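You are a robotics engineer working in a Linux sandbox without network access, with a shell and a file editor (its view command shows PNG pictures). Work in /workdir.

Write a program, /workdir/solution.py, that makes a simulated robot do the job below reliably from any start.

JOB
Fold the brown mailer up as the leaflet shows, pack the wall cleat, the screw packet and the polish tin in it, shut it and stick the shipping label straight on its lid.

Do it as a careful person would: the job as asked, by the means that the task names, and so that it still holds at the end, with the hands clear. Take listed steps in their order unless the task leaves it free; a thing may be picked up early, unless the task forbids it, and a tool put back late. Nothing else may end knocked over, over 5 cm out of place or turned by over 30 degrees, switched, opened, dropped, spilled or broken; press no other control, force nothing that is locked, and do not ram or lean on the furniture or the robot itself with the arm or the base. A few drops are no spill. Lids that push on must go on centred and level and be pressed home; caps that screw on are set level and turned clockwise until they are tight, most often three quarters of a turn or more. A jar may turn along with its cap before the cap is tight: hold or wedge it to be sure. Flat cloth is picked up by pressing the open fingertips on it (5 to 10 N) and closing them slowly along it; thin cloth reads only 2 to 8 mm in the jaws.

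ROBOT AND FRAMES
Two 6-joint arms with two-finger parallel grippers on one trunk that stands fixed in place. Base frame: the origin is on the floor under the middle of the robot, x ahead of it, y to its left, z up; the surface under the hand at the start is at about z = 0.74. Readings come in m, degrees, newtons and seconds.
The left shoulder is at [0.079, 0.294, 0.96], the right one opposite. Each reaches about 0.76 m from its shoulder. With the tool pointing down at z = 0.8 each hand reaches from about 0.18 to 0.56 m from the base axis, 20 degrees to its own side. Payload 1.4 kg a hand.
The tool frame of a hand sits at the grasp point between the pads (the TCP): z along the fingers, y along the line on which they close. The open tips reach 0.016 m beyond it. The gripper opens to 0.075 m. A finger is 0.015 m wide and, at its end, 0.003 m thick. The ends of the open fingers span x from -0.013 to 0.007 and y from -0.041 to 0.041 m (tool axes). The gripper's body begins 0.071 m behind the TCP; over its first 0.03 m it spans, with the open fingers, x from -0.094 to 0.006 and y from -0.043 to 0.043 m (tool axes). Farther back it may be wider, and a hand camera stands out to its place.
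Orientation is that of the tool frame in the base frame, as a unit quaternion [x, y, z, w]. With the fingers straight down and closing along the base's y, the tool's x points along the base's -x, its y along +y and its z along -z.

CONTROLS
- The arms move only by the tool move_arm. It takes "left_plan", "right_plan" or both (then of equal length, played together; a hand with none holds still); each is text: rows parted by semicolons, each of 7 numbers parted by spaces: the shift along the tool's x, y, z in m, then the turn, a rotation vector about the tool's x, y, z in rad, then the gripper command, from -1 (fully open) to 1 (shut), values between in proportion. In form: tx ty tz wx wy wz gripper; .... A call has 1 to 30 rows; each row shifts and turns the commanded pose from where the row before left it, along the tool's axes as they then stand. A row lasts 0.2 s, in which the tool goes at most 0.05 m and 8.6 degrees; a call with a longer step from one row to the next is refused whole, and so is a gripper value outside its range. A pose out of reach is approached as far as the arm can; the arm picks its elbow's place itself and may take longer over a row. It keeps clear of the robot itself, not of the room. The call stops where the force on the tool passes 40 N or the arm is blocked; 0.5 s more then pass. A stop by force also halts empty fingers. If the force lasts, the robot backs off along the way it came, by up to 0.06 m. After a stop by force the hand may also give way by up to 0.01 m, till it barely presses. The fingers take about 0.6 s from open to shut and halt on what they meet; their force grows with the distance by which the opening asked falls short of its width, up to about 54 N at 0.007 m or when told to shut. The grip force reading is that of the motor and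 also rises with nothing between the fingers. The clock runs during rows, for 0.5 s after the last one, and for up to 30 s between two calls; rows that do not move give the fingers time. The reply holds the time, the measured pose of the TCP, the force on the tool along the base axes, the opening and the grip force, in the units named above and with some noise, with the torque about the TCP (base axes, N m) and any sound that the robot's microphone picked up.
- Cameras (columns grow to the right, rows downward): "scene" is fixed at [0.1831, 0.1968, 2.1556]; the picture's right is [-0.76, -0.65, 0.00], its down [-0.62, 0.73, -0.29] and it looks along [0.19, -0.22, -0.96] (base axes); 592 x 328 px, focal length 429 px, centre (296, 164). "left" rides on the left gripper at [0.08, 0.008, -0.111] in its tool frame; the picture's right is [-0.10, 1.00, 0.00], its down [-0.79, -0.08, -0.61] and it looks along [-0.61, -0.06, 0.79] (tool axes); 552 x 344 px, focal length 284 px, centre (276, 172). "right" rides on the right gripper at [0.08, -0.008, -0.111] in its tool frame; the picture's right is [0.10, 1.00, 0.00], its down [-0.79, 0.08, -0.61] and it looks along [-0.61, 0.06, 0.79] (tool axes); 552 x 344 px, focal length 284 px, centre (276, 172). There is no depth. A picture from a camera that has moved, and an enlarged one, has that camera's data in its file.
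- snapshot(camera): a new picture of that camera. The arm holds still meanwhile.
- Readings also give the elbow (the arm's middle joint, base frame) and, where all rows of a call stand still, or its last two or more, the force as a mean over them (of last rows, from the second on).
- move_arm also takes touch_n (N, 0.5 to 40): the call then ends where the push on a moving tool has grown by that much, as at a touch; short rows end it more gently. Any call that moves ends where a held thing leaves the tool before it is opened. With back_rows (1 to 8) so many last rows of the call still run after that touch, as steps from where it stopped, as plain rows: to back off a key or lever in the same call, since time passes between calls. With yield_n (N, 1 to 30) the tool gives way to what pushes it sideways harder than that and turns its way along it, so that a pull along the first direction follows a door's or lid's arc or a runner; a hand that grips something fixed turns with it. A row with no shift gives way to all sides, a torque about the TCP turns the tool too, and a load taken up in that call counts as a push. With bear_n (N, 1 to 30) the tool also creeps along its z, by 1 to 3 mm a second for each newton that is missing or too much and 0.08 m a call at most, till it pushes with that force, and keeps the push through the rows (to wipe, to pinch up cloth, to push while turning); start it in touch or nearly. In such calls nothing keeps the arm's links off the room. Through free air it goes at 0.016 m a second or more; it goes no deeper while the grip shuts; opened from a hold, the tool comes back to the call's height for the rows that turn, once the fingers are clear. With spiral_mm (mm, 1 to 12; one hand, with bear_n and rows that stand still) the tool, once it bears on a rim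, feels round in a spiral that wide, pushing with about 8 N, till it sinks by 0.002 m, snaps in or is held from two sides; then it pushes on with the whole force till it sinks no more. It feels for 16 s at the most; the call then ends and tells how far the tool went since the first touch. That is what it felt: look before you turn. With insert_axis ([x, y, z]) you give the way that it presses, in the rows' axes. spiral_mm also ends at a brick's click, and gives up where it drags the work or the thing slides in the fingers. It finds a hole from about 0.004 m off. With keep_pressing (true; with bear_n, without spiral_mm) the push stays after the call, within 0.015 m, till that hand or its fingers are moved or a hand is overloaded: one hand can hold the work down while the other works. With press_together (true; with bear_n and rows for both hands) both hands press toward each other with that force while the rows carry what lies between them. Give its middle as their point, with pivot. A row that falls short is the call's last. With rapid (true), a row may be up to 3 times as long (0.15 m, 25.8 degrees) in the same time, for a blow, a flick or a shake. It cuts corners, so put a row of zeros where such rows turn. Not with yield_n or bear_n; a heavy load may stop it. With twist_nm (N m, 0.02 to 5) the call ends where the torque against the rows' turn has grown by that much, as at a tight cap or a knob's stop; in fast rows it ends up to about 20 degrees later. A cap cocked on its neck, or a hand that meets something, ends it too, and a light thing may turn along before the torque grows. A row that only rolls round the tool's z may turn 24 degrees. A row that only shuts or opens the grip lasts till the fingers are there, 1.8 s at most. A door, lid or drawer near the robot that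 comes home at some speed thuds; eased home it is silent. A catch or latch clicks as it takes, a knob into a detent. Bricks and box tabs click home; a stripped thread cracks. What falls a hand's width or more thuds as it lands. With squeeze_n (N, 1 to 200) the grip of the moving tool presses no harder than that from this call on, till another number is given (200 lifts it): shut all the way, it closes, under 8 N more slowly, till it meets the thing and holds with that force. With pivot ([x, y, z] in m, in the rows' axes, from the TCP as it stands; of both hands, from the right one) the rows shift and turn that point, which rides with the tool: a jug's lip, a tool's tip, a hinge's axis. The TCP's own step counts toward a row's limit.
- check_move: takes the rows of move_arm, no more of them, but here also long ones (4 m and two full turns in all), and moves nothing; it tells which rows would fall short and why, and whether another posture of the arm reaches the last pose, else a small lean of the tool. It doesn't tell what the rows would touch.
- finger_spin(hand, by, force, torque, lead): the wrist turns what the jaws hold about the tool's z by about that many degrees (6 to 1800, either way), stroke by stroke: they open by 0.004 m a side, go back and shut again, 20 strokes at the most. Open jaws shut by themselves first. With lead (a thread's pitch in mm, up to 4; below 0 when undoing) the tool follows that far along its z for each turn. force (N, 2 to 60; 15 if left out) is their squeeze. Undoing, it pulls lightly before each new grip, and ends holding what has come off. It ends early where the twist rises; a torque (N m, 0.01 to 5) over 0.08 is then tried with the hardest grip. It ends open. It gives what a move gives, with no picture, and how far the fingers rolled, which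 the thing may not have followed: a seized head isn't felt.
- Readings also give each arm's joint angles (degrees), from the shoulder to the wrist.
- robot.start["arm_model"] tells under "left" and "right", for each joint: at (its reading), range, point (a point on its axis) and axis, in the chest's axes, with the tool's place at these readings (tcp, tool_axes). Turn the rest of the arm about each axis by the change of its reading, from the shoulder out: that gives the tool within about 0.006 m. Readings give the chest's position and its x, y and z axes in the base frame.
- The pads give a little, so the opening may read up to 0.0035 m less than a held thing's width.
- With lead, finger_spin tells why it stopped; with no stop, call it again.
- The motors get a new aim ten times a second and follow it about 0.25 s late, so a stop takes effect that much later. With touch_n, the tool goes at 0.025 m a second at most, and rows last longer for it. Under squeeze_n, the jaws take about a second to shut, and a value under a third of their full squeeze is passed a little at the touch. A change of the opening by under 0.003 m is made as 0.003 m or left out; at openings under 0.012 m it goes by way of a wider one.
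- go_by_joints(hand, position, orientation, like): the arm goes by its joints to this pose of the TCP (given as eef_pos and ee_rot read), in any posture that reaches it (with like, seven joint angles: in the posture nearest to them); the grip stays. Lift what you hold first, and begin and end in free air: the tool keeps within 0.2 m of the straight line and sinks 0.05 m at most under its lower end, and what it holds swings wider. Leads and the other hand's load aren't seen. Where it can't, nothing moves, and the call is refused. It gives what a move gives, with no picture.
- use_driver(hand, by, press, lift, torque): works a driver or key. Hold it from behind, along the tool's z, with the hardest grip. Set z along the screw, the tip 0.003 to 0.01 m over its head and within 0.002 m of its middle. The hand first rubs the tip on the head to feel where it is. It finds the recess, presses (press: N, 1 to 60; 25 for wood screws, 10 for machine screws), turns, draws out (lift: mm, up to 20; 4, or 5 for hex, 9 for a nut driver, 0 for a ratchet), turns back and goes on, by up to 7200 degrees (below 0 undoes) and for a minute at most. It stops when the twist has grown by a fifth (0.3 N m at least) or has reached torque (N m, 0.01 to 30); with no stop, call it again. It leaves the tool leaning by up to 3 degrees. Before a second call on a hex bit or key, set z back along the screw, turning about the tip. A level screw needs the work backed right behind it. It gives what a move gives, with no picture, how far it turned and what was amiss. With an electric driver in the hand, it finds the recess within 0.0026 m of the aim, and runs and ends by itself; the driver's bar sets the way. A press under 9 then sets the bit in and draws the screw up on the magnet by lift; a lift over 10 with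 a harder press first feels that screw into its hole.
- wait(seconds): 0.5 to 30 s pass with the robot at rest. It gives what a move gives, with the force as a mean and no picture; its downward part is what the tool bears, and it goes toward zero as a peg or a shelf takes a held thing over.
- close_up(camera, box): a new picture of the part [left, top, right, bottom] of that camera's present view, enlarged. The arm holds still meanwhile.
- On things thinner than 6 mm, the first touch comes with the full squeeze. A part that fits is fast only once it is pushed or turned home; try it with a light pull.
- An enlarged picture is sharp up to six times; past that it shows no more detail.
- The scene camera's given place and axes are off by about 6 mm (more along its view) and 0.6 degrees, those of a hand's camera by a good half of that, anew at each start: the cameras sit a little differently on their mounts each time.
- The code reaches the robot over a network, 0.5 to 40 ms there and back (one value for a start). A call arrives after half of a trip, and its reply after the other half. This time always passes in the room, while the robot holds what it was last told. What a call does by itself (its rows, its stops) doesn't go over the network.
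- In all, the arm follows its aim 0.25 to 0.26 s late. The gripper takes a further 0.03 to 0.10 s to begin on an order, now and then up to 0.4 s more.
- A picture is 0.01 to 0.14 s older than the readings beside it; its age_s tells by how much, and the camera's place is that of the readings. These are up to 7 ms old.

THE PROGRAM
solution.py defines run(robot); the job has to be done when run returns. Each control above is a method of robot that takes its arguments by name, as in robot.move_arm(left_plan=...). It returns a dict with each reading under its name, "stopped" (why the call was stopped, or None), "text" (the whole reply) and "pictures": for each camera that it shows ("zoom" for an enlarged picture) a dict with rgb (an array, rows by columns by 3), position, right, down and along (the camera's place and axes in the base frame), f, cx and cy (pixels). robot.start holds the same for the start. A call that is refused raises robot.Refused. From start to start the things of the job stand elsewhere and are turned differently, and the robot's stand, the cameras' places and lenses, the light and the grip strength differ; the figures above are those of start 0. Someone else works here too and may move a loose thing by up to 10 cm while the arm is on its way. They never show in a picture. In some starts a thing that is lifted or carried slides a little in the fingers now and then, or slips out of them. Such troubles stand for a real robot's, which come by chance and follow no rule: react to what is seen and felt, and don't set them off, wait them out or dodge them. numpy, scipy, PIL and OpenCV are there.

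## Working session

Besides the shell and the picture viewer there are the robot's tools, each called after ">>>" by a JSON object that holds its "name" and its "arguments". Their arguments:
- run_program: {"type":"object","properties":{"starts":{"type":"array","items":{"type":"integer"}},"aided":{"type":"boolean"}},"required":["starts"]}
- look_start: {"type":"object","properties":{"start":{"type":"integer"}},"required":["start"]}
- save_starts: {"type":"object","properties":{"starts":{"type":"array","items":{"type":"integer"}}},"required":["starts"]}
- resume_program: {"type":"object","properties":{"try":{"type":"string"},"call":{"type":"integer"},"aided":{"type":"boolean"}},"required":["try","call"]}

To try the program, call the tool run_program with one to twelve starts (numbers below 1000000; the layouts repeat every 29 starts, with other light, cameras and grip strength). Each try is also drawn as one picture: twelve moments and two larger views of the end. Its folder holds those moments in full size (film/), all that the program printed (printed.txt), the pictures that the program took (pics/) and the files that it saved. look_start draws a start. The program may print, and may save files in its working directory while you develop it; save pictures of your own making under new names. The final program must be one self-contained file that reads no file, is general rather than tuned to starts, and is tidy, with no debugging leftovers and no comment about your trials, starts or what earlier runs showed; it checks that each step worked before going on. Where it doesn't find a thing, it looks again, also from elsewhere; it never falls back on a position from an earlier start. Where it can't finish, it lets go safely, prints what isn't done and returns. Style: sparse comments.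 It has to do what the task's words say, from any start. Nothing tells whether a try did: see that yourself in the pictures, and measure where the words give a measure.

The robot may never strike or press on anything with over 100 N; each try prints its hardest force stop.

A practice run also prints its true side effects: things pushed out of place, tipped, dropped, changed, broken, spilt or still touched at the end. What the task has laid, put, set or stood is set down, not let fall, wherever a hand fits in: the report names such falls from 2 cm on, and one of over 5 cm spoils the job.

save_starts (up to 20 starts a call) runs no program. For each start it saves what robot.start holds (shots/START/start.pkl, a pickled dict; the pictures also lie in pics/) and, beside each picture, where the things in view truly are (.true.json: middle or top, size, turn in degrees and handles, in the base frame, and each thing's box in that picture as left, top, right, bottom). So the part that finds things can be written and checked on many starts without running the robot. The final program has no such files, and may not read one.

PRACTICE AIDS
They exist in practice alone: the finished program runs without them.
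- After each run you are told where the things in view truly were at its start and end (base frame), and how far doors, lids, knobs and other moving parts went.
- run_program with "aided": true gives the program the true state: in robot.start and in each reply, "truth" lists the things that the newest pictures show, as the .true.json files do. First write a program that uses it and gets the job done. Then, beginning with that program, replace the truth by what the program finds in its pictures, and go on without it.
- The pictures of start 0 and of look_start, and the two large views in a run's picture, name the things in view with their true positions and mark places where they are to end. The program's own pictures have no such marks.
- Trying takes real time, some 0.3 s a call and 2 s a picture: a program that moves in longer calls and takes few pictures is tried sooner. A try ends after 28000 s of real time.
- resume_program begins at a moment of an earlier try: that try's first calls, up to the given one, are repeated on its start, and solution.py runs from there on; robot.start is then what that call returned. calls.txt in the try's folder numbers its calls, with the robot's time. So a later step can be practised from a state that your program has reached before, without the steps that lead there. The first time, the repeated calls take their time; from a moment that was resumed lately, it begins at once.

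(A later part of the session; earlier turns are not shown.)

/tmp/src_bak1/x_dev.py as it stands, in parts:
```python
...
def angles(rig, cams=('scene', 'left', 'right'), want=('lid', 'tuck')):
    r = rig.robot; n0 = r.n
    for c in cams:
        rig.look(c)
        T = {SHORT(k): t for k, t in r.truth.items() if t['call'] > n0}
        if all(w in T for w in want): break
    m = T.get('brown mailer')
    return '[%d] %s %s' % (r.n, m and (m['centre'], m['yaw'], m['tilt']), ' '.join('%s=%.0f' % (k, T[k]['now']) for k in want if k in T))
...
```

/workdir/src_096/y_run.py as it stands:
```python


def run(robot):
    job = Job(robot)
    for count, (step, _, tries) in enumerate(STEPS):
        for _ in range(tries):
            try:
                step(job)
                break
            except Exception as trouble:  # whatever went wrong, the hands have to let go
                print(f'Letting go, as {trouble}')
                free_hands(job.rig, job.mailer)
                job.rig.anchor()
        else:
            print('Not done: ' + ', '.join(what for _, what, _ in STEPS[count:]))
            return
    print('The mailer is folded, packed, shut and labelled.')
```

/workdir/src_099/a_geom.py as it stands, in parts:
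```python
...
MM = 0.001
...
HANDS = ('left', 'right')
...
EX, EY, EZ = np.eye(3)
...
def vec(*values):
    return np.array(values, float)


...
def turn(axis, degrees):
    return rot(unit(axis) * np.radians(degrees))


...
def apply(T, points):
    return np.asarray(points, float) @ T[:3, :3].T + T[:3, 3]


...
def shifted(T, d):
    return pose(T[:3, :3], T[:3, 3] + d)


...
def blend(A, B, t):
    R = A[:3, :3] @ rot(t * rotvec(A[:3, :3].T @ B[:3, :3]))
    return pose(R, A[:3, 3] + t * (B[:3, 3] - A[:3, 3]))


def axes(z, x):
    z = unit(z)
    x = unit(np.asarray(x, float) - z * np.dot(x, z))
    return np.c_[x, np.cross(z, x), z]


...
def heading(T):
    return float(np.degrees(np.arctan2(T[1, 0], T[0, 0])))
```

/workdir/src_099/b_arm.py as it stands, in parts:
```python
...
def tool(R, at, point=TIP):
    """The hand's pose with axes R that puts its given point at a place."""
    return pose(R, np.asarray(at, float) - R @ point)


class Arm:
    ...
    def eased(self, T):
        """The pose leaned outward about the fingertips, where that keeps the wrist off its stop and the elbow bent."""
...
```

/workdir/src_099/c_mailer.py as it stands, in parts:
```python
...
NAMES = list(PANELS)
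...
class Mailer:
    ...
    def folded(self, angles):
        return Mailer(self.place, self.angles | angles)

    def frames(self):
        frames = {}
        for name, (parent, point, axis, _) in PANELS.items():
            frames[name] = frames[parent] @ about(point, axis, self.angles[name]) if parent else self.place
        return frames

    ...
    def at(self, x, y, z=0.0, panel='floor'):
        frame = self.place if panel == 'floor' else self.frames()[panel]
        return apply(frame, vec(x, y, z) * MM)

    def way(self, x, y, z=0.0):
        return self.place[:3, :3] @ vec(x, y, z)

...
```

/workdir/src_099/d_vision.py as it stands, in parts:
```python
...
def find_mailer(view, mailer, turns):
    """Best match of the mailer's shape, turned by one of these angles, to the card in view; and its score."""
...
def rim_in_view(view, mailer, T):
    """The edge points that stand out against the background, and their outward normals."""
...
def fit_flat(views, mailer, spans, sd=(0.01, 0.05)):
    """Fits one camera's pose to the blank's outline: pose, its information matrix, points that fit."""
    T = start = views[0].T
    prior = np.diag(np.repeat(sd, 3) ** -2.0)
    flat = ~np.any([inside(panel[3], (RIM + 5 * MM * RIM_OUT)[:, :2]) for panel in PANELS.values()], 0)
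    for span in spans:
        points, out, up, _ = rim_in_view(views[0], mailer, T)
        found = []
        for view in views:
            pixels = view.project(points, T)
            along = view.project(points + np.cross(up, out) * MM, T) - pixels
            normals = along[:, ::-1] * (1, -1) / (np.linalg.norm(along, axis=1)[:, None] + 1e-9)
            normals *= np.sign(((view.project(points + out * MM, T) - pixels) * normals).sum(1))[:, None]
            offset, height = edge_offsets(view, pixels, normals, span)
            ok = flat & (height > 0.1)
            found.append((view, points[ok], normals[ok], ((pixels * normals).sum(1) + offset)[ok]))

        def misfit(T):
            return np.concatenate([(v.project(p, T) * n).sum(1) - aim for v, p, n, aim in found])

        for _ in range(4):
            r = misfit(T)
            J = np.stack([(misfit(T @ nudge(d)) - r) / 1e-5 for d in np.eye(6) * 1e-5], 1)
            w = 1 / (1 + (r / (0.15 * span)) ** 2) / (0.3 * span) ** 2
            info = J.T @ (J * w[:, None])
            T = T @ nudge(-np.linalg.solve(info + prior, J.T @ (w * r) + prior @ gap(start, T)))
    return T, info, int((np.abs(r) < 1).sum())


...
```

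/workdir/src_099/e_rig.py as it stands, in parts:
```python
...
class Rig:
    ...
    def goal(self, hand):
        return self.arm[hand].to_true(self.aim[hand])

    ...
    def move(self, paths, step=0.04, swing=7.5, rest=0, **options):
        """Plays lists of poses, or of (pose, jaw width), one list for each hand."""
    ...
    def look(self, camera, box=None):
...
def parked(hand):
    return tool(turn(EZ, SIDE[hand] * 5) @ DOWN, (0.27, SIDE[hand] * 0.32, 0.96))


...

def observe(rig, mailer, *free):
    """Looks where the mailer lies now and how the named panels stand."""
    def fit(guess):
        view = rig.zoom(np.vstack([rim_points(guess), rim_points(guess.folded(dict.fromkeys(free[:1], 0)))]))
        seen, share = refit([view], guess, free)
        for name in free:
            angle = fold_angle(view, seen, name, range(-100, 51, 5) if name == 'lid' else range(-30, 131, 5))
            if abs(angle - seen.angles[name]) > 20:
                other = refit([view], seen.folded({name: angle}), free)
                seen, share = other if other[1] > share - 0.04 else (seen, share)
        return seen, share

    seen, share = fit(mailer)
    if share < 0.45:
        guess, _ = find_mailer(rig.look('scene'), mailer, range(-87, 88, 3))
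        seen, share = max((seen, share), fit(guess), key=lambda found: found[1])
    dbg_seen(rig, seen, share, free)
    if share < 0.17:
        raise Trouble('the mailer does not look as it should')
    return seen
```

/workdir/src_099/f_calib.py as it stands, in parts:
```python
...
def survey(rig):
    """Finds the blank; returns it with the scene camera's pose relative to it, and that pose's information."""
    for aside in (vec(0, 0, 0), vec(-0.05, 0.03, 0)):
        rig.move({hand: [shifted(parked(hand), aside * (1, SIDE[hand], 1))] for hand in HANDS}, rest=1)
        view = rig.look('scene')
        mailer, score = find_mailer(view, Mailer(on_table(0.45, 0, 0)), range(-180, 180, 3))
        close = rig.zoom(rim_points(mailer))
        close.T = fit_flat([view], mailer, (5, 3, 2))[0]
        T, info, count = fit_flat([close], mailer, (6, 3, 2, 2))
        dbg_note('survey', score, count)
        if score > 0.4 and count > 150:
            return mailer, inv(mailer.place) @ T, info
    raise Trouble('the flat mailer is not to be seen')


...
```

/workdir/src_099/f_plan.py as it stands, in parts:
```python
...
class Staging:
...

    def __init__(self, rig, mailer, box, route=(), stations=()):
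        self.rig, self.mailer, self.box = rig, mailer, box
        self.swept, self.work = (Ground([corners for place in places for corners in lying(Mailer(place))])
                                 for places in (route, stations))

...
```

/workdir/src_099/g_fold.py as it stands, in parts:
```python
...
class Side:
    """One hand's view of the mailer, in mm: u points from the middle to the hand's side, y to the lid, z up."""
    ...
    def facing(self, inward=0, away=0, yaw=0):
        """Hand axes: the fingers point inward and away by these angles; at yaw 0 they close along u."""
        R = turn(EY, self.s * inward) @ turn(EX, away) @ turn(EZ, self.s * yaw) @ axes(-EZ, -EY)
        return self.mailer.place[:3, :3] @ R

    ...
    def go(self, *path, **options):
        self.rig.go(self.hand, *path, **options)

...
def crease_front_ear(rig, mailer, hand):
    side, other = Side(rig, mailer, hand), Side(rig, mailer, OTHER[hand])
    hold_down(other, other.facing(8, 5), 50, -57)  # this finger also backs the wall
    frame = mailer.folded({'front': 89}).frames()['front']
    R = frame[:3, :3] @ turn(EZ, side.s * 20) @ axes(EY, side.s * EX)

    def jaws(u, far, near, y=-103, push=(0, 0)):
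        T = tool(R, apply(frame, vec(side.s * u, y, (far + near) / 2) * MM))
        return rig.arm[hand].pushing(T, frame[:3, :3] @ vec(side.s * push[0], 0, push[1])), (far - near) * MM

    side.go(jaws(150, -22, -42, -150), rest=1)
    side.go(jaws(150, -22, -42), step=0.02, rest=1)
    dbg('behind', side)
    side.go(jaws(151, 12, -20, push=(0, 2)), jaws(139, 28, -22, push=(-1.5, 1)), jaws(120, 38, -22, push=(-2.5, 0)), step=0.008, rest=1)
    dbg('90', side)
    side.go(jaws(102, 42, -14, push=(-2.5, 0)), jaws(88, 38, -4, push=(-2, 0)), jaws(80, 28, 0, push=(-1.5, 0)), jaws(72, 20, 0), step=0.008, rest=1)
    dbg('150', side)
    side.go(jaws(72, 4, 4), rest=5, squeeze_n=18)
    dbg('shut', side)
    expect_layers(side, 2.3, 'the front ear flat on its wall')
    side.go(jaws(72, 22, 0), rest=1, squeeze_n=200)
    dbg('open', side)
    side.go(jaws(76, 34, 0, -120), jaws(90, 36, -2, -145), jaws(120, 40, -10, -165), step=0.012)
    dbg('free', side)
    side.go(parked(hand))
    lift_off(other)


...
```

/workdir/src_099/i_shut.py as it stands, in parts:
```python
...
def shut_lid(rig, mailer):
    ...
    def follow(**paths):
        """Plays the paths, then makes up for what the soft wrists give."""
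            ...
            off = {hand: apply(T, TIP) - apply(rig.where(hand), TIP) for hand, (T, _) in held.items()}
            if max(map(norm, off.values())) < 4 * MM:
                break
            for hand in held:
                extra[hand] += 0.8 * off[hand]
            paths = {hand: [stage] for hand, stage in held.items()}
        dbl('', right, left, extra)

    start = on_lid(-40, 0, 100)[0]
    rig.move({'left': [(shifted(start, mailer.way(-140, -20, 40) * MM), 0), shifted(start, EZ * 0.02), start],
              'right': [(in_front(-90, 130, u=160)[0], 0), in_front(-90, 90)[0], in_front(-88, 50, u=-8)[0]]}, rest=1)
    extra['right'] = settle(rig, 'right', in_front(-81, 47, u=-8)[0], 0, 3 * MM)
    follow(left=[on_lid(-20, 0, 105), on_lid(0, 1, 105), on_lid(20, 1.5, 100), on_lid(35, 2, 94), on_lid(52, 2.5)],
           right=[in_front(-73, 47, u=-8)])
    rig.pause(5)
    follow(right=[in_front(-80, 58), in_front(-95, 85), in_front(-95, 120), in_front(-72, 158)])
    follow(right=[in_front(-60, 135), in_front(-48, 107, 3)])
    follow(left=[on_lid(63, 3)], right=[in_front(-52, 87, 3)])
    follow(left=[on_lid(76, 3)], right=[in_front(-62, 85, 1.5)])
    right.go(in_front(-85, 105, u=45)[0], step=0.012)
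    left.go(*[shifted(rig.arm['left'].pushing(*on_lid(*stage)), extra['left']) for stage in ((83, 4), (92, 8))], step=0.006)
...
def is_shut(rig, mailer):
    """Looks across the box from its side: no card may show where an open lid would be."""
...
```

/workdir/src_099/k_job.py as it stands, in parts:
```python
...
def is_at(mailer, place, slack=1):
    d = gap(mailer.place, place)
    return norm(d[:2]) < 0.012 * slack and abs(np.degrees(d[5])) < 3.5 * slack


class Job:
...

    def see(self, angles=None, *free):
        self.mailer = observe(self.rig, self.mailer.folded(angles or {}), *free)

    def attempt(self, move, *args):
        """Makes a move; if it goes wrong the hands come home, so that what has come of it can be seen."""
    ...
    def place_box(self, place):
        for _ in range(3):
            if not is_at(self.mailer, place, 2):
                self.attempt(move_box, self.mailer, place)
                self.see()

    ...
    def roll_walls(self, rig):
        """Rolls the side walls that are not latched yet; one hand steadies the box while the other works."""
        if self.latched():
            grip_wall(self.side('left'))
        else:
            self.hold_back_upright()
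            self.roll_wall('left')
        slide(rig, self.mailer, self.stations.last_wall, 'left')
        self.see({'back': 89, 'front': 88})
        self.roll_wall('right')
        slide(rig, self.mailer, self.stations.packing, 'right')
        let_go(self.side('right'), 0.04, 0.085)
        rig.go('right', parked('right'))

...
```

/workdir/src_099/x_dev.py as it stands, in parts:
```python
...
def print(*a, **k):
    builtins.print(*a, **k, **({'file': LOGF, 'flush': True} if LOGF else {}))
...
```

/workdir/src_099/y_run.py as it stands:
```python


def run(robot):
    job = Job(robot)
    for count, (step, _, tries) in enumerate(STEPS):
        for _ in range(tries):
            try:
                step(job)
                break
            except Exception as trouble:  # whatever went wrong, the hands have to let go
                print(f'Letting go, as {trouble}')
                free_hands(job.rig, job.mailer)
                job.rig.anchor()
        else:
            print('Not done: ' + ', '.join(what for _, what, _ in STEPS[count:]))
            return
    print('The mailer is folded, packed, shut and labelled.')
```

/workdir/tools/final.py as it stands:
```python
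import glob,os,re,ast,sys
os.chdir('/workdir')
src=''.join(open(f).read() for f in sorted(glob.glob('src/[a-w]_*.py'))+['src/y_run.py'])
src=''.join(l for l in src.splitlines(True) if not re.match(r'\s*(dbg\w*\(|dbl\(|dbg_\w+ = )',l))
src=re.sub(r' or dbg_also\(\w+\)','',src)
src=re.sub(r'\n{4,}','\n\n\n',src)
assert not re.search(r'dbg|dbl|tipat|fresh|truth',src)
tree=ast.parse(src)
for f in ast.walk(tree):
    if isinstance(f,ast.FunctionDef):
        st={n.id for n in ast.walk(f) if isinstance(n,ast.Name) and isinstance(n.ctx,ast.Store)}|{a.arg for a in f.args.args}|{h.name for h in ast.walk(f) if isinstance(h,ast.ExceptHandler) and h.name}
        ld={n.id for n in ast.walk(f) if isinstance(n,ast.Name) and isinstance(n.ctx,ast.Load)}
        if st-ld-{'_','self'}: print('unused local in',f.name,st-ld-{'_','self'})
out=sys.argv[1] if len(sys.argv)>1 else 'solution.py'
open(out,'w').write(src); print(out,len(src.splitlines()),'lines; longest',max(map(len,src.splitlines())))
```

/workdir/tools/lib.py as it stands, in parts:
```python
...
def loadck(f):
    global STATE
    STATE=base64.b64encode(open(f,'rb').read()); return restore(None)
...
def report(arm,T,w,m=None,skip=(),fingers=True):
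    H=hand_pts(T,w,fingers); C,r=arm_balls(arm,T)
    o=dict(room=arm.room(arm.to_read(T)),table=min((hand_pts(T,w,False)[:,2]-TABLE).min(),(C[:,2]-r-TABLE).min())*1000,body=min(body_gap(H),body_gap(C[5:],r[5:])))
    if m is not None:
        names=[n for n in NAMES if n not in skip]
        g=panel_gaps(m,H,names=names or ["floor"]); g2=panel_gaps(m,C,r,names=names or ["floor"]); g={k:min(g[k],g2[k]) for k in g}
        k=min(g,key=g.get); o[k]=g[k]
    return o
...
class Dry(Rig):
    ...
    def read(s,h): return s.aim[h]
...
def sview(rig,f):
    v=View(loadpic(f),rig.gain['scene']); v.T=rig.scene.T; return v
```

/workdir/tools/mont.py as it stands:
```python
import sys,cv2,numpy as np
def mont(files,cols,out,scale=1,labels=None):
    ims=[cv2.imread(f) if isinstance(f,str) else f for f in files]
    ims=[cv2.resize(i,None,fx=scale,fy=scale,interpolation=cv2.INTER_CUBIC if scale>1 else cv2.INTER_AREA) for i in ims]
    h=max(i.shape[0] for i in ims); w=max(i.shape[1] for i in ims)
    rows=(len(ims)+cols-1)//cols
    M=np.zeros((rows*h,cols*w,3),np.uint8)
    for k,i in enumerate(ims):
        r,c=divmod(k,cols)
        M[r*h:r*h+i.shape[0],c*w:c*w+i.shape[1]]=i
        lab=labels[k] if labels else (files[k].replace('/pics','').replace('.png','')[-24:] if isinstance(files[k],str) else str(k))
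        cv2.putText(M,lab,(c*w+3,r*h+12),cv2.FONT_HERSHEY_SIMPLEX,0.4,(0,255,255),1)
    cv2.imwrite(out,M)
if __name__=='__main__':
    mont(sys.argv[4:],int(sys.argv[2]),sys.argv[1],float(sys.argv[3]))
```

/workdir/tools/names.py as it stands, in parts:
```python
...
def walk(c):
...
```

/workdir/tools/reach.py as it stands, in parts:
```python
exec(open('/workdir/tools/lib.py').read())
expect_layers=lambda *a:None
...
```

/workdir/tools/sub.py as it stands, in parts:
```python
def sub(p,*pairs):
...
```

```bash
cd /workdir && for r in runs/099_* runs/096_* runs/095_*; do echo -n "${r: -3} "; grep -A3 "click, click" $r/log.txt >/dev/null; awk '/click/{c=1} c&&/seen/{print; exit}' $r/log.txt | cut -c1-62 | tr '\n' ' '; grep -h "behind [lr] \[ *1[4-6][0-9.]* -" $r/log.txt | awk -F'[][]' '{split($6,f," "); split($4,p," "); printf "(%s %s F%s) ", p[1],p[2],f[3]}'; grep -o "front=[0-9]* |.*" $r/log.txt | tail -1 | sed 's/|.*)//' | cut -c1-50; done; grep -n "last_wall" src/f_plan.py
```

```text
379 [312] seen [373.9  52.7] -89.1 0.54 | (373 54 -89 0) back=89 f (151.5 -102. F2.5) front=70  Lbe=90 Lfe=-14 Rfe=-14
384 [227] seen [382.5  60.2] -89.4 0.40 | (381 61 -89 0) back=88 f (151.7 -101.6 F2.3) (150.5 -100.1 F2.5) front=87  Lbe=89 Lfe=-13 Rfe=-13
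406 [295] seen [383.7  45.9] -88.1 0.25 | (386 55 -89 2) back=90 f (154.2 -100. F1.8) front=85  Lbe=90 Lfe=-12 Rbe=90 Rfe=-12
411 [388] seen [385.8  87.2] -89.2 0.41 | (387 89 -90 1) back=90 f (153.2 -99.9 F1.5) (152.9 -101.5 F1.5) front=87  Lbe=90 Lfe=-13 Rfe=-13
412 [292] seen [386.  40.] -90.6 0.36 | (385 39 -91 1) back=89 fro (160.4 -116.7 F14.9) (152.7 -101.6 F2.2) front=79  Lbe=89 Lfe=-24 Rbe=91 Rfe=-24
415 [229] seen [387.4  56.1] -90.4 0.27 | (384 57 -90 0) back=88 f (153.8 -103. F2.8) (154.9 -104.1 F1.4) front=88  Lbe=90 Lfe=-21 Rfe=-21
417 [304] seen [386.7  74. ] -90.2 0.32 | (385 71 -90 1) back=88 f (151.5 -101.6 F2.9) (154.4 -99.7 F1.7) front=86  Lbe=89 Lfe=-13 Rfe=-13
418 [259] seen [384.7  59.9] -87.5 0.17 | (385 58 -89 2) back=90 f (154.3 -102.1 F3.3) front=68  Lbe=89 Lfe=-21 Rfe=-21
420 [351] seen [381.1  57.1] -89.1 0.49 | (380 54 -89 2) back=89 f (152.2 -102.1 F3.) (153.3 -104. F3.) (160.2 -121.1 F17.4) front=80  Lfe=-28 Rbe=90 Rfe=-28
422 [253] seen [380.  115.4] -88.2 0.43 | (381 116 -88 0) back=90  (152.1 -103.3 F1.5) (153.6 -100.5 F1.5) front=82  Lbe=89 Lfe=-14 Rfe=-14
424 [272] seen [389.1  64.5] -90.5 0.57 | (388 64 -91 0) back=88 f (154.4 -102.5 F1.7) (155.6 -117.2 F9.2) (152.5 -101.4 F2.8) front=77  Lbe=90 Lfe=-24 Rfe=-24
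425 [264] seen [389.   89.7] -90.8 0.51 | (389 87 -91 1) back=88 f (152.4 -100. F1.7) (152.4 -100.9 F2.1) front=74  Lfe=-17 Rbe=90 Rfe=-17
378 [225] seen [383.5  73.4] -89.6 0.57 | (384 73 -90 0) back=89 f (152.5 -99.2 F2.7) (152.4 -104. F1.9) front=82  Lbe=89
379 [284] seen [383.6  55.6] -89.7 0.53 | (382 56 -89 1) back=88 f (152.2 -101.6 F2.) (152.3 -99.6 F3.) front=82  Lbe=91 Rbe=90
380 [267] seen [383.2  39.5] -89.9 0.36 | (382 42 -90 1) back=88 f (152.6 -101.4 F3.3) (152.8 -99.1 F1.9) front=80  Lfe=-5 Rbe=91 Rfe=-5
381 [291] seen [388.2 106. ] -89.8 0.62 | (387 106 -90 0) back=88  (151.9 -99.5 F1.9) (153.4 -102.3 F1.7) front=75  Lbe=90 Lfe=-12 Rfe=-12
384 (152.8 -102.7 F3.) front=72  Lbe=90
385 [333] seen [378.9  57.9] -89.4 0.59 | (378 59 -89 0) back=89 f (152.7 -102.6 F1.3) (150.8 -100.6 F2.3) front=82  Lbe=89 Rbe=90
387 [309] seen [386.3  56.5] -89.9 0.37 | (387 55 -90 0) back=91 f (154.5 -101.8 F2.5) (152.1 -103.4 F1.4) front=88  Lfe=-19 Rbe=90 Rfe=-19
390 [405] seen [384.   42.8] -90.3 0.57 | (383 43 -90 0) back=88 f (151.7 -100.9 F1.5) (153.8 -102.5 F1.9) front=83  Lfe=-13 Rbe=89 Rfe=-13
392 [337] seen [386.   43.6] -89.9 0.38 | (385 44 -90 0) back=87 f (152.8 -101.4 F2.1) (150.5 -104.3 F1.7) front=82  Rbe=90
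394 [300] seen [382.8 -56.4] -89.7 0.27 | (382 -56 -89 2) back=87  (151.4 -101.6 F2.9) front=83  back=44 front=84 Rbe=91
397 [307] seen [386.4  61.3] -88.5 0.34 | (387 57 -89 3) back=89 f (153.2 -100.4 F2.4) (151.6 -100.1 F2.3) front=85  Lfe=-13 Rbe=90 Rfe=-13
399 [318] seen [380.9  58.3] -88.6 0.33 | (380 60 -89 0) back=91 f (150.3 -97.3 F1.7) (151.9 -100.3 F2.4) front=84  Lbe=90 Lfe=-3 Rfe=-3
348 [271] seen [385.1  56.8] -88.0 0.21 | (388 55 -89 3) back=90 f (150.2 -98.3 F2.5) (153.4 -99.8 F1.9) front=85  Lbe=90 Lfe=-8 Rbe=90 Rfe=-8
350 353 [443] seen [384.2  86.5] -89.0 0.37 | (386 88 -90 0) back=90 f (151.6 -102.7 F2.4) (151.9 -101.9 F1.5) front=86  Lfe=-9 Rbe=89 Rfe=-9
354 [285] seen [385.3  48.6] -89.9 0.43 | (387 49 -90 0) back=91 f (153.4 -99.7 F1.7) (151.8 -99.9 F1.9) front=71  Lbe=89 Rbe=90
356 [296] seen [385.9  54.9] -88.9 0.39 | (383 56 -88 0) back=88 f (150.4 -100.6 F2.2) (153.9 -99.5 F1.7) front=81  Lbe=90 Rbe=91
357 [241] seen [385.8  61.7] -88.7 0.41 | (384 64 -89 3) back=90 f (153.2 -99.4 F2.1) (150.4 -99.5 F2.5) front=86  Lbe=89 Lfe=-13 Rfe=-13
359 [303] seen [384.3  70.3] -89.5 0.43 | (385 68 -90 3) back=87 f (150.7 -100.2 F1.9) (151.3 -99.9 F2.4) front=85  Lbe=89 Lfe=-8 Rfe=-8
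368 [404] seen [382.5  58.7] -89.0 0.61 | (383 61 -89 0) back=90 f (151.9 -102.3 F2.2) (159.2 -124.5 F8.6) (154.4 -118.5 F8.8) (150.5 -100.9 F1.7) front=74  Lfe=-22 Rbe=92 Rfe=-22
372 [256] seen [384.8  59.7] -90.1 0.69 | (384 60 -90 0) back=90 f (152.2 -101.2 F1.6) (150.8 -100.8 F2.8) front=74  Lbe=90 Lfe=-13 Rfe=-13
373 [283] seen [389.4  56.3] -89.5 0.42 | (387 54 -90 2) back=87 f (149.8 -99. F2.3) (152.6 -100.7 F2.6) front=85  Lfe=-13 Rbe=91 Rfe=-13
374 [300] seen [384.1  56.9] -89.2 0.59 | (385 57 -89 0) back=89 f (152.3 -98.8 F3.2) front=85  Lbe=89 Lfe=-7 Rfe=-7
376 [250] seen [386.  120.3] -89.8 0.43 | (386 117 -90 0) back=91  (152.9 -100.4 F2.1) (151.8 -100.2 F2.8) front=84  Lbe=90 Lfe=-5 Rfe=-5
51:        self.last_wall = on_table(x, max(y + 0.06, feeder + 0.375), -90)
```

```bash
cd /workdir && head -20 src/a_geom.py && grep -n "def rim_in_view" -A22 src/d_vision.py && grep -n "rim_in_view" src/*.py && grep -n "def grip_wall" -A12 src/h_pack.py && grep -n "def find_mailer" -A28 src/d_vision.py && cat > /tmp/a.py <<'E'
exec(open('/workdir/tools/lib.py').read())
for run in sorted(glob.glob('/workdir/runs/099_*')):
    rig,st=loadck('%s/ck_3.pkl'%run); m=st['mailer']; m.place=st['stations'].folding.copy(); m=m.folded({'front':78,'left front ear':-26,'right front ear':-26})
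    out=[]
    for hand in HANDS:
        side=Side(rig,m,hand)
        frame = m.folded({'front': 89}).frames()['front']
        R = frame[:3, :3] @ turn(EZ, side.s * 20) @ axes(EY, side.s * EX)
        def jaws(u, far, near, y=-103):
            return tool(R, apply(frame, vec(side.s * u, y, (far + near) / 2) * MM))
        for P in ([parked(hand),jaws(150,-22,-42,-150),jaws(150,-22,-42)],[parked(hand),jaws(156,-44,-64,-150),jaws(156,-44,-64)]):
            Ts=[rig.arm[hand].eased(blend(a,b,t)) for a,b in zip(P,P[1:]) for t in np.linspace(0.1,1,10)]
            Rr=[report(rig.arm[hand],T,0.02,m) for T in Ts]
            out.append('room %.0f gap %.0f body %.0f'%(min(r['room'] for r in Rr),min(min(v for k,v in r.items() if k in NAMES) for r in Rr),min(r['body'] for r in Rr)))
    print(run[-3:],m.place[:2,3]*1000,' | '.join(out))
E
python3 /tmp/a.py
```

```text
"""Folds a roll-end mailer, packs it, shuts it and labels it with two arms."""
import heapq
import itertools
import re

import cv2
import numpy as np
from scipy.ndimage import map_coordinates
from scipy.optimize import least_squares
from scipy.spatial.transform import Rotation

MM = 0.001
TABLE = 0.74
HANDS = ('left', 'right')
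SIDE = {'left': 1, 'right': -1}
OTHER = {'left': 'right', 'right': 'left'}
EX, EY, EZ = np.eye(3)


class Trouble(Exception):
101:def rim_in_view(view, mailer, T):
102-    """The edge points that stand out against the background, and their outward normals."""
103-    frames = mailer.frames()
104-    stack = np.array([frames[name] for name in NAMES])[RIM_PANEL]
105-    points = np.einsum('nij,nj->ni', stack[:, :3, :3], RIM) + stack[:, :3, 3]
106-    out, up = np.einsum('nij,nj->ni', stack[:, :3, :3], RIM_OUT), stack[:, :3, 2]
107-    sight = T[:3, 3] - points
108-    lean = -np.sign((sight * out).sum(1) * (sight * up).sum(1))
109-    return points + up * (lean * CARD / 2)[:, None], out, up, frames
110-
111-
112-def edge_offsets(view, pixels, normals, span):
113-    """Along each normal, how far off the step from card colour to another lies, and its height."""
114-    s = np.arange(-span - 2, span + 2.01, 0.5)
115-    line = pixels[:, None] + s[:, None] * normals[:, None]
116-    warm = view.sample(view.warm, line)
117-    lit = view.sample(view.light, line, 0) > 0.4 * np.percentile(view.light, 75)
118-    drop = np.nan_to_num(warm[:, :-4] - warm[:, 4:]) * (lit[:, :-4] & lit[:, 4:] & (warm[:, :-4] < 0.5))
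119-    k, rows = np.clip(drop.argmax(1), 2, drop.shape[1] - 3), np.arange(len(pixels))
120-    near = np.stack([drop[rows, k + j] for j in range(-2, 3)], 1).clip(0) ** 2
121-    return s[2:-2][k] + 0.5 * (near @ np.arange(-2, 3)) / (near.sum(1) + 1e-9), drop[rows, k]
122-
123-
src/d_vision.py:101:def rim_in_view(view, mailer, T):
src/d_vision.py:130:        points, out, up, _ = rim_in_view(views[0], mailer, T)
src/d_vision.py:189:            points, out, up, frames = rim_in_view(view, guess, view.T)
379 [360.3  -6.1] room 18 gap -1 bench 111 | room 18 gap 12 bench 96 | room 18 gap 10 bench 92
384 [372.2  -0.6] room 17 gap -1 bench 144 | room 17 gap 12 bench 134 | room 17 gap 10 bench 128
406 [377.   -5.1] room 17 gap -1 bench 116 | room 17 gap 12 bench 99 | room 17 gap 10 bench 97
411 [371.1  -2.3] room 14 gap -1 bench 144 | room 14 gap 12 bench 134 | room 14 gap 10 bench 127
412 [373.5   1.3] room 12 gap -1 bench 81 | room 12 gap 12 bench 74 | room 11 gap 10 bench 74
415 [371.7  -2.5] room 19 gap -1 bench 144 | room 19 gap 12 bench 134 | room 19 gap 10 bench 128
417 [369.4  -6.4] room 23 gap -1 bench 116 | room 23 gap 12 bench 98 | room 22 gap 10 bench 96
418 [378.   -1.9] room 21 gap -1 bench 144 | room 21 gap 12 bench 134 | room 21 gap 10 bench 127
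420 [373.4  -4.2] room 26 gap -1 bench 144 | room 25 gap 12 bench 131 | room 24 gap 10 bench 127
422 [374.3  22.3] room 21 gap -1 bench 136 | room 21 gap 12 bench 118 | room 20 gap 10 bench 113
424 [370.2  -1.2] room 14 gap -1 bench 113 | room 14 gap 12 bench 96 | room 13 gap 10 bench 94
425 [386.6  -1.2] room 16 gap -1 bench 144 | room 13 gap 12 bench 134 | room 11 gap 10 bench 127
```

```bash
cd /workdir && grep -n "def grip_wall" -A12 src/*.py; cat > /tmp/a.py <<'E'
exec(open('/workdir/tools/lib.py').read())
for run in sorted(glob.glob('/workdir/runs/099_*'))[::2]:
    rig,st=loadck('%s/ck_3.pkl'%run); m=st['mailer']; m.place=st['stations'].folding.copy(); m=m.folded({'front':78,'left front ear':-26,'right front ear':-26})
    out=[]
    for hand in HANDS:
        side=Side(rig,m,hand)
        frame = m.folded({'front': 89}).frames()['front']
        R = frame[:3, :3] @ turn(EZ, side.s * 20) @ axes(EY, side.s * EX)
        def jaws(u, far, near, y=-103):
            return tool(R, apply(frame, vec(side.s * u, y, (far + near) / 2) * MM))
        for P in ([parked(hand),jaws(150,-22,-42,-150),jaws(150,-22,-42)],[parked(hand),jaws(156,-44,-64,-150),jaws(156,-44,-64)]):
            Ts=[rig.arm[hand].eased(blend(a,b,t)) for a,b in zip(P,P[1:]) for t in np.linspace(0.1,1,10)]
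            Rr=[report(rig.arm[hand],T,0.02,m) for T in Ts]
            out.append('room %.0f gap %.0f body %.0f'%(min(r['room'] for r in Rr),min(min(v for k,v in r.items() if k in NAMES) for r in Rr),min(r['body'] for r in Rr)))
    print(run[-3:],m.place[:2,3]*1000,' | '.join(out))
for run in ('099_start379','099_start425'):
    rig,st=loadck('/workdir/runs/%s/ck_7.pkl'%run); m=st['mailer'].folded({'lid':-18})
    left=Side(rig,m,'left')
    def on_lid(lid, force, r=88):
        R = left.facing(np.interp(lid, (-20, 50), (32, 36)), np.interp(lid, (-20, 50), (8, -8)), 88)
        return tool(R, m.folded({'lid': lid}).at(-10, 134.5 + r, -3, 'lid'))
    start=on_lid(-40,0,100)
    for vias in ([(-140,-20,40),(0,0,20),(0,0,0)],[(-170,5,40),(-90,28,20),(0,25,5)],[(-170,10,40),(-90,30,25),(0,30,25)],[(-170,10,40),(-90,35,30),(0,35,30)]):
        P=[rig.goal('left')]+[shifted(start, m.way(*v) * MM) for v in vias]+[on_lid(-20,0,105)]
        o=[]
        for a,b in zip(P,P[1:]):
            R=[report(rig.arm['left'],rig.arm['left'].eased(blend(a,b,t)),0.0,m) for t in np.linspace(0.1,1,10)]
            o.append('room %.0f %s'%(min(r['room'] for r in R),'%.0f %s'%min((v,k) for r in R for k,v in r.items() if k in NAMES)))
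        print(run,' | '.join(o))
E
python3 /tmp/a.py
```

```text
src/g_fold.py:423:def grip_wall(side):
src/g_fold.py-424-    straddle_wall(side)
src/g_fold.py-425-    side.go((side.rig.goal(side.hand), 0), rest=4)
src/g_fold.py-426-    expect_layers(side, 3, 'the side wall')
379 [381.   0.] room 18 gap 3 body 71 | room 18 gap 5 body 53 | room 17 gap 3 body 64 | room 17 gap 5 body 43
406 [381.   0.] room 18 gap 3 body 71 | room 18 gap 5 body 53 | room 16 gap 3 body 64 | room 16 gap 5 body 43
412 [381. -15.] room 12 gap 3 body 71 | room 12 gap 5 body 53 | room 16 gap 3 body 64 | room 16 gap 5 body 43
417 [381.   0.] room 23 gap 3 body 71 | room 23 gap 5 body 53 | room 16 gap 3 body 64 | room 16 gap 5 body 43
420 [381.   0.] room 27 gap 3 body 71 | room 27 gap 5 body 53 | room 24 gap 3 body 64 | room 24 gap 5 body 43
424 [381.   0.] room 14 gap 3 body 71 | room 14 gap 5 body 53 | room 22 gap 3 body 64 | room 22 gap 5 body 43
099_start379 room 18 48 lid | room 29 3 lid | room 29 -1 tuck | room 31 -1 tuck
099_start379 room 18 80 lid | room 31 41 lid | room 25 12 tuck | room 26 -1 tuck
099_start379 room 18 82 lid | room 30 44 lid | room 21 32 tuck | room 22 -1 tuck
099_start379 room 18 82 lid | room 29 50 lid | room 18 38 tuck | room 20 -1 tuck
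099_start425 room 16 48 lid | room 20 3 lid | room 20 -1 tuck | room 23 -1 tuck
099_start425 room 16 80 lid | room 22 41 lid | room 13 12 tuck | room 15 -1 tuck
099_start425 room 16 82 lid | room 20 44 lid | room 6 32 tuck | room 9 -1 tuck
099_start425 room 16 82 lid | room 18 50 lid | room 3 37 tuck | room 5 -1 tuck
```

```bash
cd /workdir && python3 - <<'E'
exec(open('/workdir/tools/sub.py').read())
sub('i_shut.py',("""    start = on_lid(-40, 0, 100)[0]
    rig.move({'left': [(shifted(start, mailer.way(-140, -20, 40) * MM), 0), shifted(start, EZ * 0.02), start],
""","""    behind = [shifted(on_lid(-40, 0, 100)[0], mailer.way(*by) * MM) for by in ((-170, 8, 40), (-90, 28, 25), (0, 27, 20))]
    rig.move({'left': [(T, 0) for T in behind],
"""),
("follow(left=[on_lid(-20, 0, 105), on_lid(0, 1, 105),","follow(left=[on_lid(-40, 0, 100), on_lid(-20, 0, 105), on_lid(0, 1, 105),"))
sub('g_fold.py',("""    side.go(jaws(150, -22, -42, -150), rest=1)
    side.go(jaws(150, -22, -42), step=0.02, rest=1)
""","""    side.go(jaws(155, -50, -70, -150), rest=1)  # the ear may stand splayed out
    side.go(jaws(155, -50, -70), jaws(150, -22, -42), step=0.02, rest=1)
"""))
sub('d_vision.py',("def rim_in_view(view, mailer, T):","def rim_in_view(mailer, T):"),("rim_in_view(views[0], mailer, T)","rim_in_view(mailer, T)"),("rim_in_view(view, guess, view.T)","rim_in_view(guess, view.T)"))
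sub('e_rig.py',('''def observe(rig, mailer, *free):
    """Looks where the mailer lies now and how the named panels stand."""''','''def observe(rig, mailer, *free, otherwise=None):
    """Looks where the mailer lies now and how the named panels stand; it may also be folded otherwise."""'''),
("""        guess, _ = find_mailer(rig.look('scene'), mailer, range(-87, 88, 3))
        seen, share = max((seen, share), fit(guess), key=lambda found: found[1])
""","""        view = rig.look('scene')
        for shape in [mailer, mailer.folded(otherwise)] if otherwise else [mailer]:
            guess, _ = find_mailer(view, shape, range(-87, 88, 3))
            seen, share = max((seen, share), fit(guess), key=lambda found: found[1])
"""))
sub('a_geom.py',("import heapq\n","import contextlib\nimport heapq\n"))
sub('k_job.py',("""    def see(self, angles=None, *free):
        self.mailer = observe(self.rig, self.mailer.folded(angles or {}), *free)
""","""    def see(self, angles=None, *free, otherwise=None):
        self.mailer = observe(self.rig, self.mailer.folded(angles or {}), *free, otherwise=otherwise)
"""),
("""        self.see({'back': 89, 'front': 88})
""","""        with contextlib.suppress(Trouble):  # the holding arm may hide too much of it
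            self.see({'back': 89, 'front': 88})
"""),
("""        for _ in range(4):
            place, felt = self.mailer.place, self.attempt(shut_lid, self.mailer)
            self.see({'lid': 91 if felt else 35, 'back': 91, 'tuck': 90})
            if felt and is_at(self.mailer, place, 1.5) and is_shut(self.rig, self.mailer):
                return
""","""        closed = {'lid': 91, 'back': 91, 'tuck': 90}
        for _ in range(4):
            place, felt = self.mailer.place, self.attempt(shut_lid, self.mailer)
            self.see(closed if felt else {'lid': 35}, otherwise={'lid': 5})
            if felt and is_at(self.mailer, place, 1.5) and is_shut(self.rig, self.mailer):
                self.mailer.angles |= closed
                return
            if not is_at(self.mailer, self.stations.shutting, 2.5):
                self.see({'lid': 20}, 'lid')
                self.place_box(self.stations.shutting)
"""))
E
grep -n "def find_mailer" -A30 src/d_vision.py; grep -n "def fold_angle" -A16 src/d_vision.py; grep -n "def push_box" -A40 src/j_label.py
```

```text
76:def find_mailer(view, mailer, turns):
77-    """Best match of the mailer's shape, turned by one of these angles, to the card in view; and its score."""
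78-    step, low, half = 4 * MM, vec(-0.3, -0.95), 100
79-    evidence = card_evidence(view, grid(low, (1.2, 0.85), step, TABLE))
80-    best = (None, -np.inf)
81-    for angle in turns:
82-        place = mailer.place @ pose(turn(EZ, angle))
83-        shape = stencil(shadows(view, Mailer(place, mailer.angles)).values(), 0, step, half)
84-        ring = cv2.dilate(shape, np.ones((9, 9), np.uint8)) - shape
85-        _, score, _, spot = cv2.minMaxLoc(cv2.matchTemplate(evidence, shape - ring, cv2.TM_CCORR))
86-        score /= shape.sum() + ring.sum()
87-        if score > best[1]:
88-            best = (Mailer(on_table(*(low + (vec(*spot) + half) * step), heading(place)), mailer.angles), score)
89-    return best
90-
91-
92-def fold_angle(view, mailer, name, angles):
93-    """The angle of a panel that best explains where card is seen; of equally good ones, the nearest to the expected."""
94-    step, half = 2 * MM, 200
95-    evidence = card_evidence(view, grid((-half * step,) * 2, ((half + 0.5) * step,) * 2, step, 0) + mailer.place[:3, 3])
96-    evidence -= 0.4 * (evidence == 0)
97-    return max(angles, key=lambda angle: (stencil(shadows(view, mailer.folded({name: angle})).values(), 0, step, half)
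98-                                          * evidence).sum() - 1.5 * abs(angle - mailer.angles[name]))
99-
100-
101-def rim_in_view(mailer, T):
102-    """The edge points that stand out against the background, and their outward normals."""
103-    frames = mailer.frames()
104-    stack = np.array([frames[name] for name in NAMES])[RIM_PANEL]
105-    points = np.einsum('nij,nj->ni', stack[:, :3, :3], RIM) + stack[:, :3, 3]
106-    out, up = np.einsum('nij,nj->ni', stack[:, :3, :3], RIM_OUT), stack[:, :3, 2]
92:def fold_angle(view, mailer, name, angles):
93-    """The angle of a panel that best explains where card is seen; of equally good ones, the nearest to the expected."""
94-    step, half = 2 * MM, 200
95-    evidence = card_evidence(view, grid((-half * step,) * 2, ((half + 0.5) * step,) * 2, step, 0) + mailer.place[:3, 3])
96-    evidence -= 0.4 * (evidence == 0)
97-    return max(angles, key=lambda angle: (stencil(shadows(view, mailer.folded({name: angle})).values(), 0, step, half)
98-                                          * evidence).sum() - 1.5 * abs(angle - mailer.angles[name]))
99-
100-
101-def rim_in_view(mailer, T):
102-    """The edge points that stand out against the background, and their outward normals."""
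103-    frames = mailer.frames()
104-    stack = np.array([frames[name] for name in NAMES])[RIM_PANEL]
105-    points = np.einsum('nij,nj->ni', stack[:, :3, :3], RIM) + stack[:, :3, 3]
106-    out, up = np.einsum('nij,nj->ni', stack[:, :3, :3], RIM_OUT), stack[:, :3, 2]
107-    sight = T[:3, 3] - points
108-    lean = -np.sign((sight * out).sum(1) * (sight * up).sum(1))
```

```bash
cd /workdir && python3 - <<'E'
exec(open('/workdir/tools/sub.py').read())
sub('e_rig.py',("""        for shape in [mailer, mailer.folded(otherwise)] if otherwise else [mailer]:
            guess, _ = find_mailer(view, shape, range(-87, 88, 3))
            seen, share = max((seen, share), fit(guess), key=lambda found: found[1])
""","""        for shape, margin in [(mailer, 0)] + [(mailer.folded(otherwise or {}), 0.2)] * bool(otherwise):
            found = fit(find_mailer(view, shape, range(-87, 88, 3))[0])
            if found[1] > share + margin:
                seen, share = found
"""))
sub('e_rig.py',("""        for shape, margin in [(mailer, 0)] + [(mailer.folded(otherwise or {}), 0.2)] * bool(otherwise):
            found = fit(find_mailer(view, shape, range(-87, 88, 3))[0])
""","""        for angles, margin in [({}, 0), (otherwise, 0.2)] if otherwise else [({}, 0)]:
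            found = fit(find_mailer(view, mailer.folded(angles), range(-87, 88, 3))[0])
"""))
sub('k_job.py',("""            if not is_at(self.mailer, self.stations.shutting, 2.5):
                self.see({'lid': 20}, 'lid')
                self.place_box(self.stations.shutting)
""","""            if self.mailer.angles['lid'] < 50 and not is_at(self.mailer, self.stations.shutting, 3.5):
                self.place_box(self.stations.shutting)
"""))
E
cat > /tmp/a.py <<'E'
exec(open('/workdir/tools/lib.py').read())
rig,st=loadck('/workdir/runs/099_start379/ck_7.pkl'); m=st['mailer']
v=sview(rig,'/workdir/runs/099_start379/pics/582_scene.png')
class R:
    def zoom(s,*a): return v
    def look(s,*a): return v
def dbg_seen(rig,m,share,free): print(m.place[:2,3]*1000,heading(m.place),share,m.angles['lid'])
observe(R(),m.folded({'lid':91,'back':91,'tuck':90}),otherwise={'lid':5})
for run in sorted(glob.glob('/workdir/runs/099_*'))[1:]:
    rig,st=loadck(run+'/ck_8.pkl'); m=st['mailer']
    f=sorted(glob.glob(run+'/pics/*_scene.png'))
    v=sview(rig,f[-1]); print(run[-3:],f[-1][-14:],m.place[:2,3]*1000,end=' ')
    try: observe(R(),m,otherwise={'lid':5})
    except Trouble as e: print(e)
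E
python3 /tmp/a.py
```

```text
[ 338.  -111.6] -112.52344926253821 0.3238380809595202 5
384 /350_scene.png [365.7  -0.3] [379.8 -35. ] -70.70952401280229 0.34185303514376997 91
406 /446_scene.png [372.3  -5. ] [405.3 -33.4] -67.04699341989054 0.3388704318936877 91
411 /689_scene.png [365.8  -3. ] [366.6   1.6] -84.13024505406112 0.34933605720122574 91
412 /587_scene.png [370.6   1.9] [370.5   9.1] -86.82305077917998 0.2054483541430193 91
415 /523_scene.png [369.9  -1.8] [370.3   7.5] -85.98971596207096 0.2824742268041237 91
417 /582_scene.png [364.9  -5.9] [434.   -5.6] -49.36054391925933 0.4968421052631579 91
418 /561_scene.png [374.5  -2.7] [373.9   1.6] -84.36167662151315 0.30689655172413793 91
420 /654_scene.png [370.2  -3.9] [429.9  -0.1] -70.17714631362313 0.2630480167014614 91
422 /376_scene.png [369.5  21.4] [408.3 -43.3] -161.36943863649148 0.24060150375939848 91
424 /402_scene.png [366.8  -1.9] [414. -63.] -161.01162357935348 0.19518072289156627 91
425 /449_scene.png [382.6  -0.6] [482.   -2.6] -94.47097630074444 0.2837528604118993 91
```

```bash
cd /workdir && python3 tools/final.py && python3 tools/names.py && wc -l solution.py && grep -n "dbg\|truth\|open(\|pickle\|imwrite" solution.py; grep -n "#" solution.py | grep -v "# -----" | sed 's/.*# //' | cut -c1-130 | paste -sd'|' | fold -w 4000; awk 'length>130' solution.py | wc -l; cp -r src src_100; cp solution.py final_100.py
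```

```text
solution.py 2524 lines; longest 149
unused ['run']
2524 solution.py
where leaning fingertips touch|the colour to which the table's green mat is balanced|the side bench may hide that edge|the resting hand takes its hold again|the flat blank turns about this point in the least room|seconds that a crease is held for it to keep most of its fold|the tip's lower corner leads|the table's edge is in the way|the ear may lean out|the swings push the blank on by this much|this finger also backs the wall|the ear may stand splayed out|the other hand tips the blank, so that the finger gets under its edge|how well a shape must fit for an item to count as found|where fingertips may bear on the flat blank (mm); on small panels far apart they turn it best|leans of the fingers and how unwelcome each is|else a closer look may know better|a finger that is off the table slides up the cleat's bevel|where the label's free end bends (mm from its middle)|how far the label's edge slides on before it sticks|keeps the upper finger off the feeder|the holding arm may hide too much of it|each step, what it does and how often it may be begun|whatever went wrong, the hands have to let go
6
```

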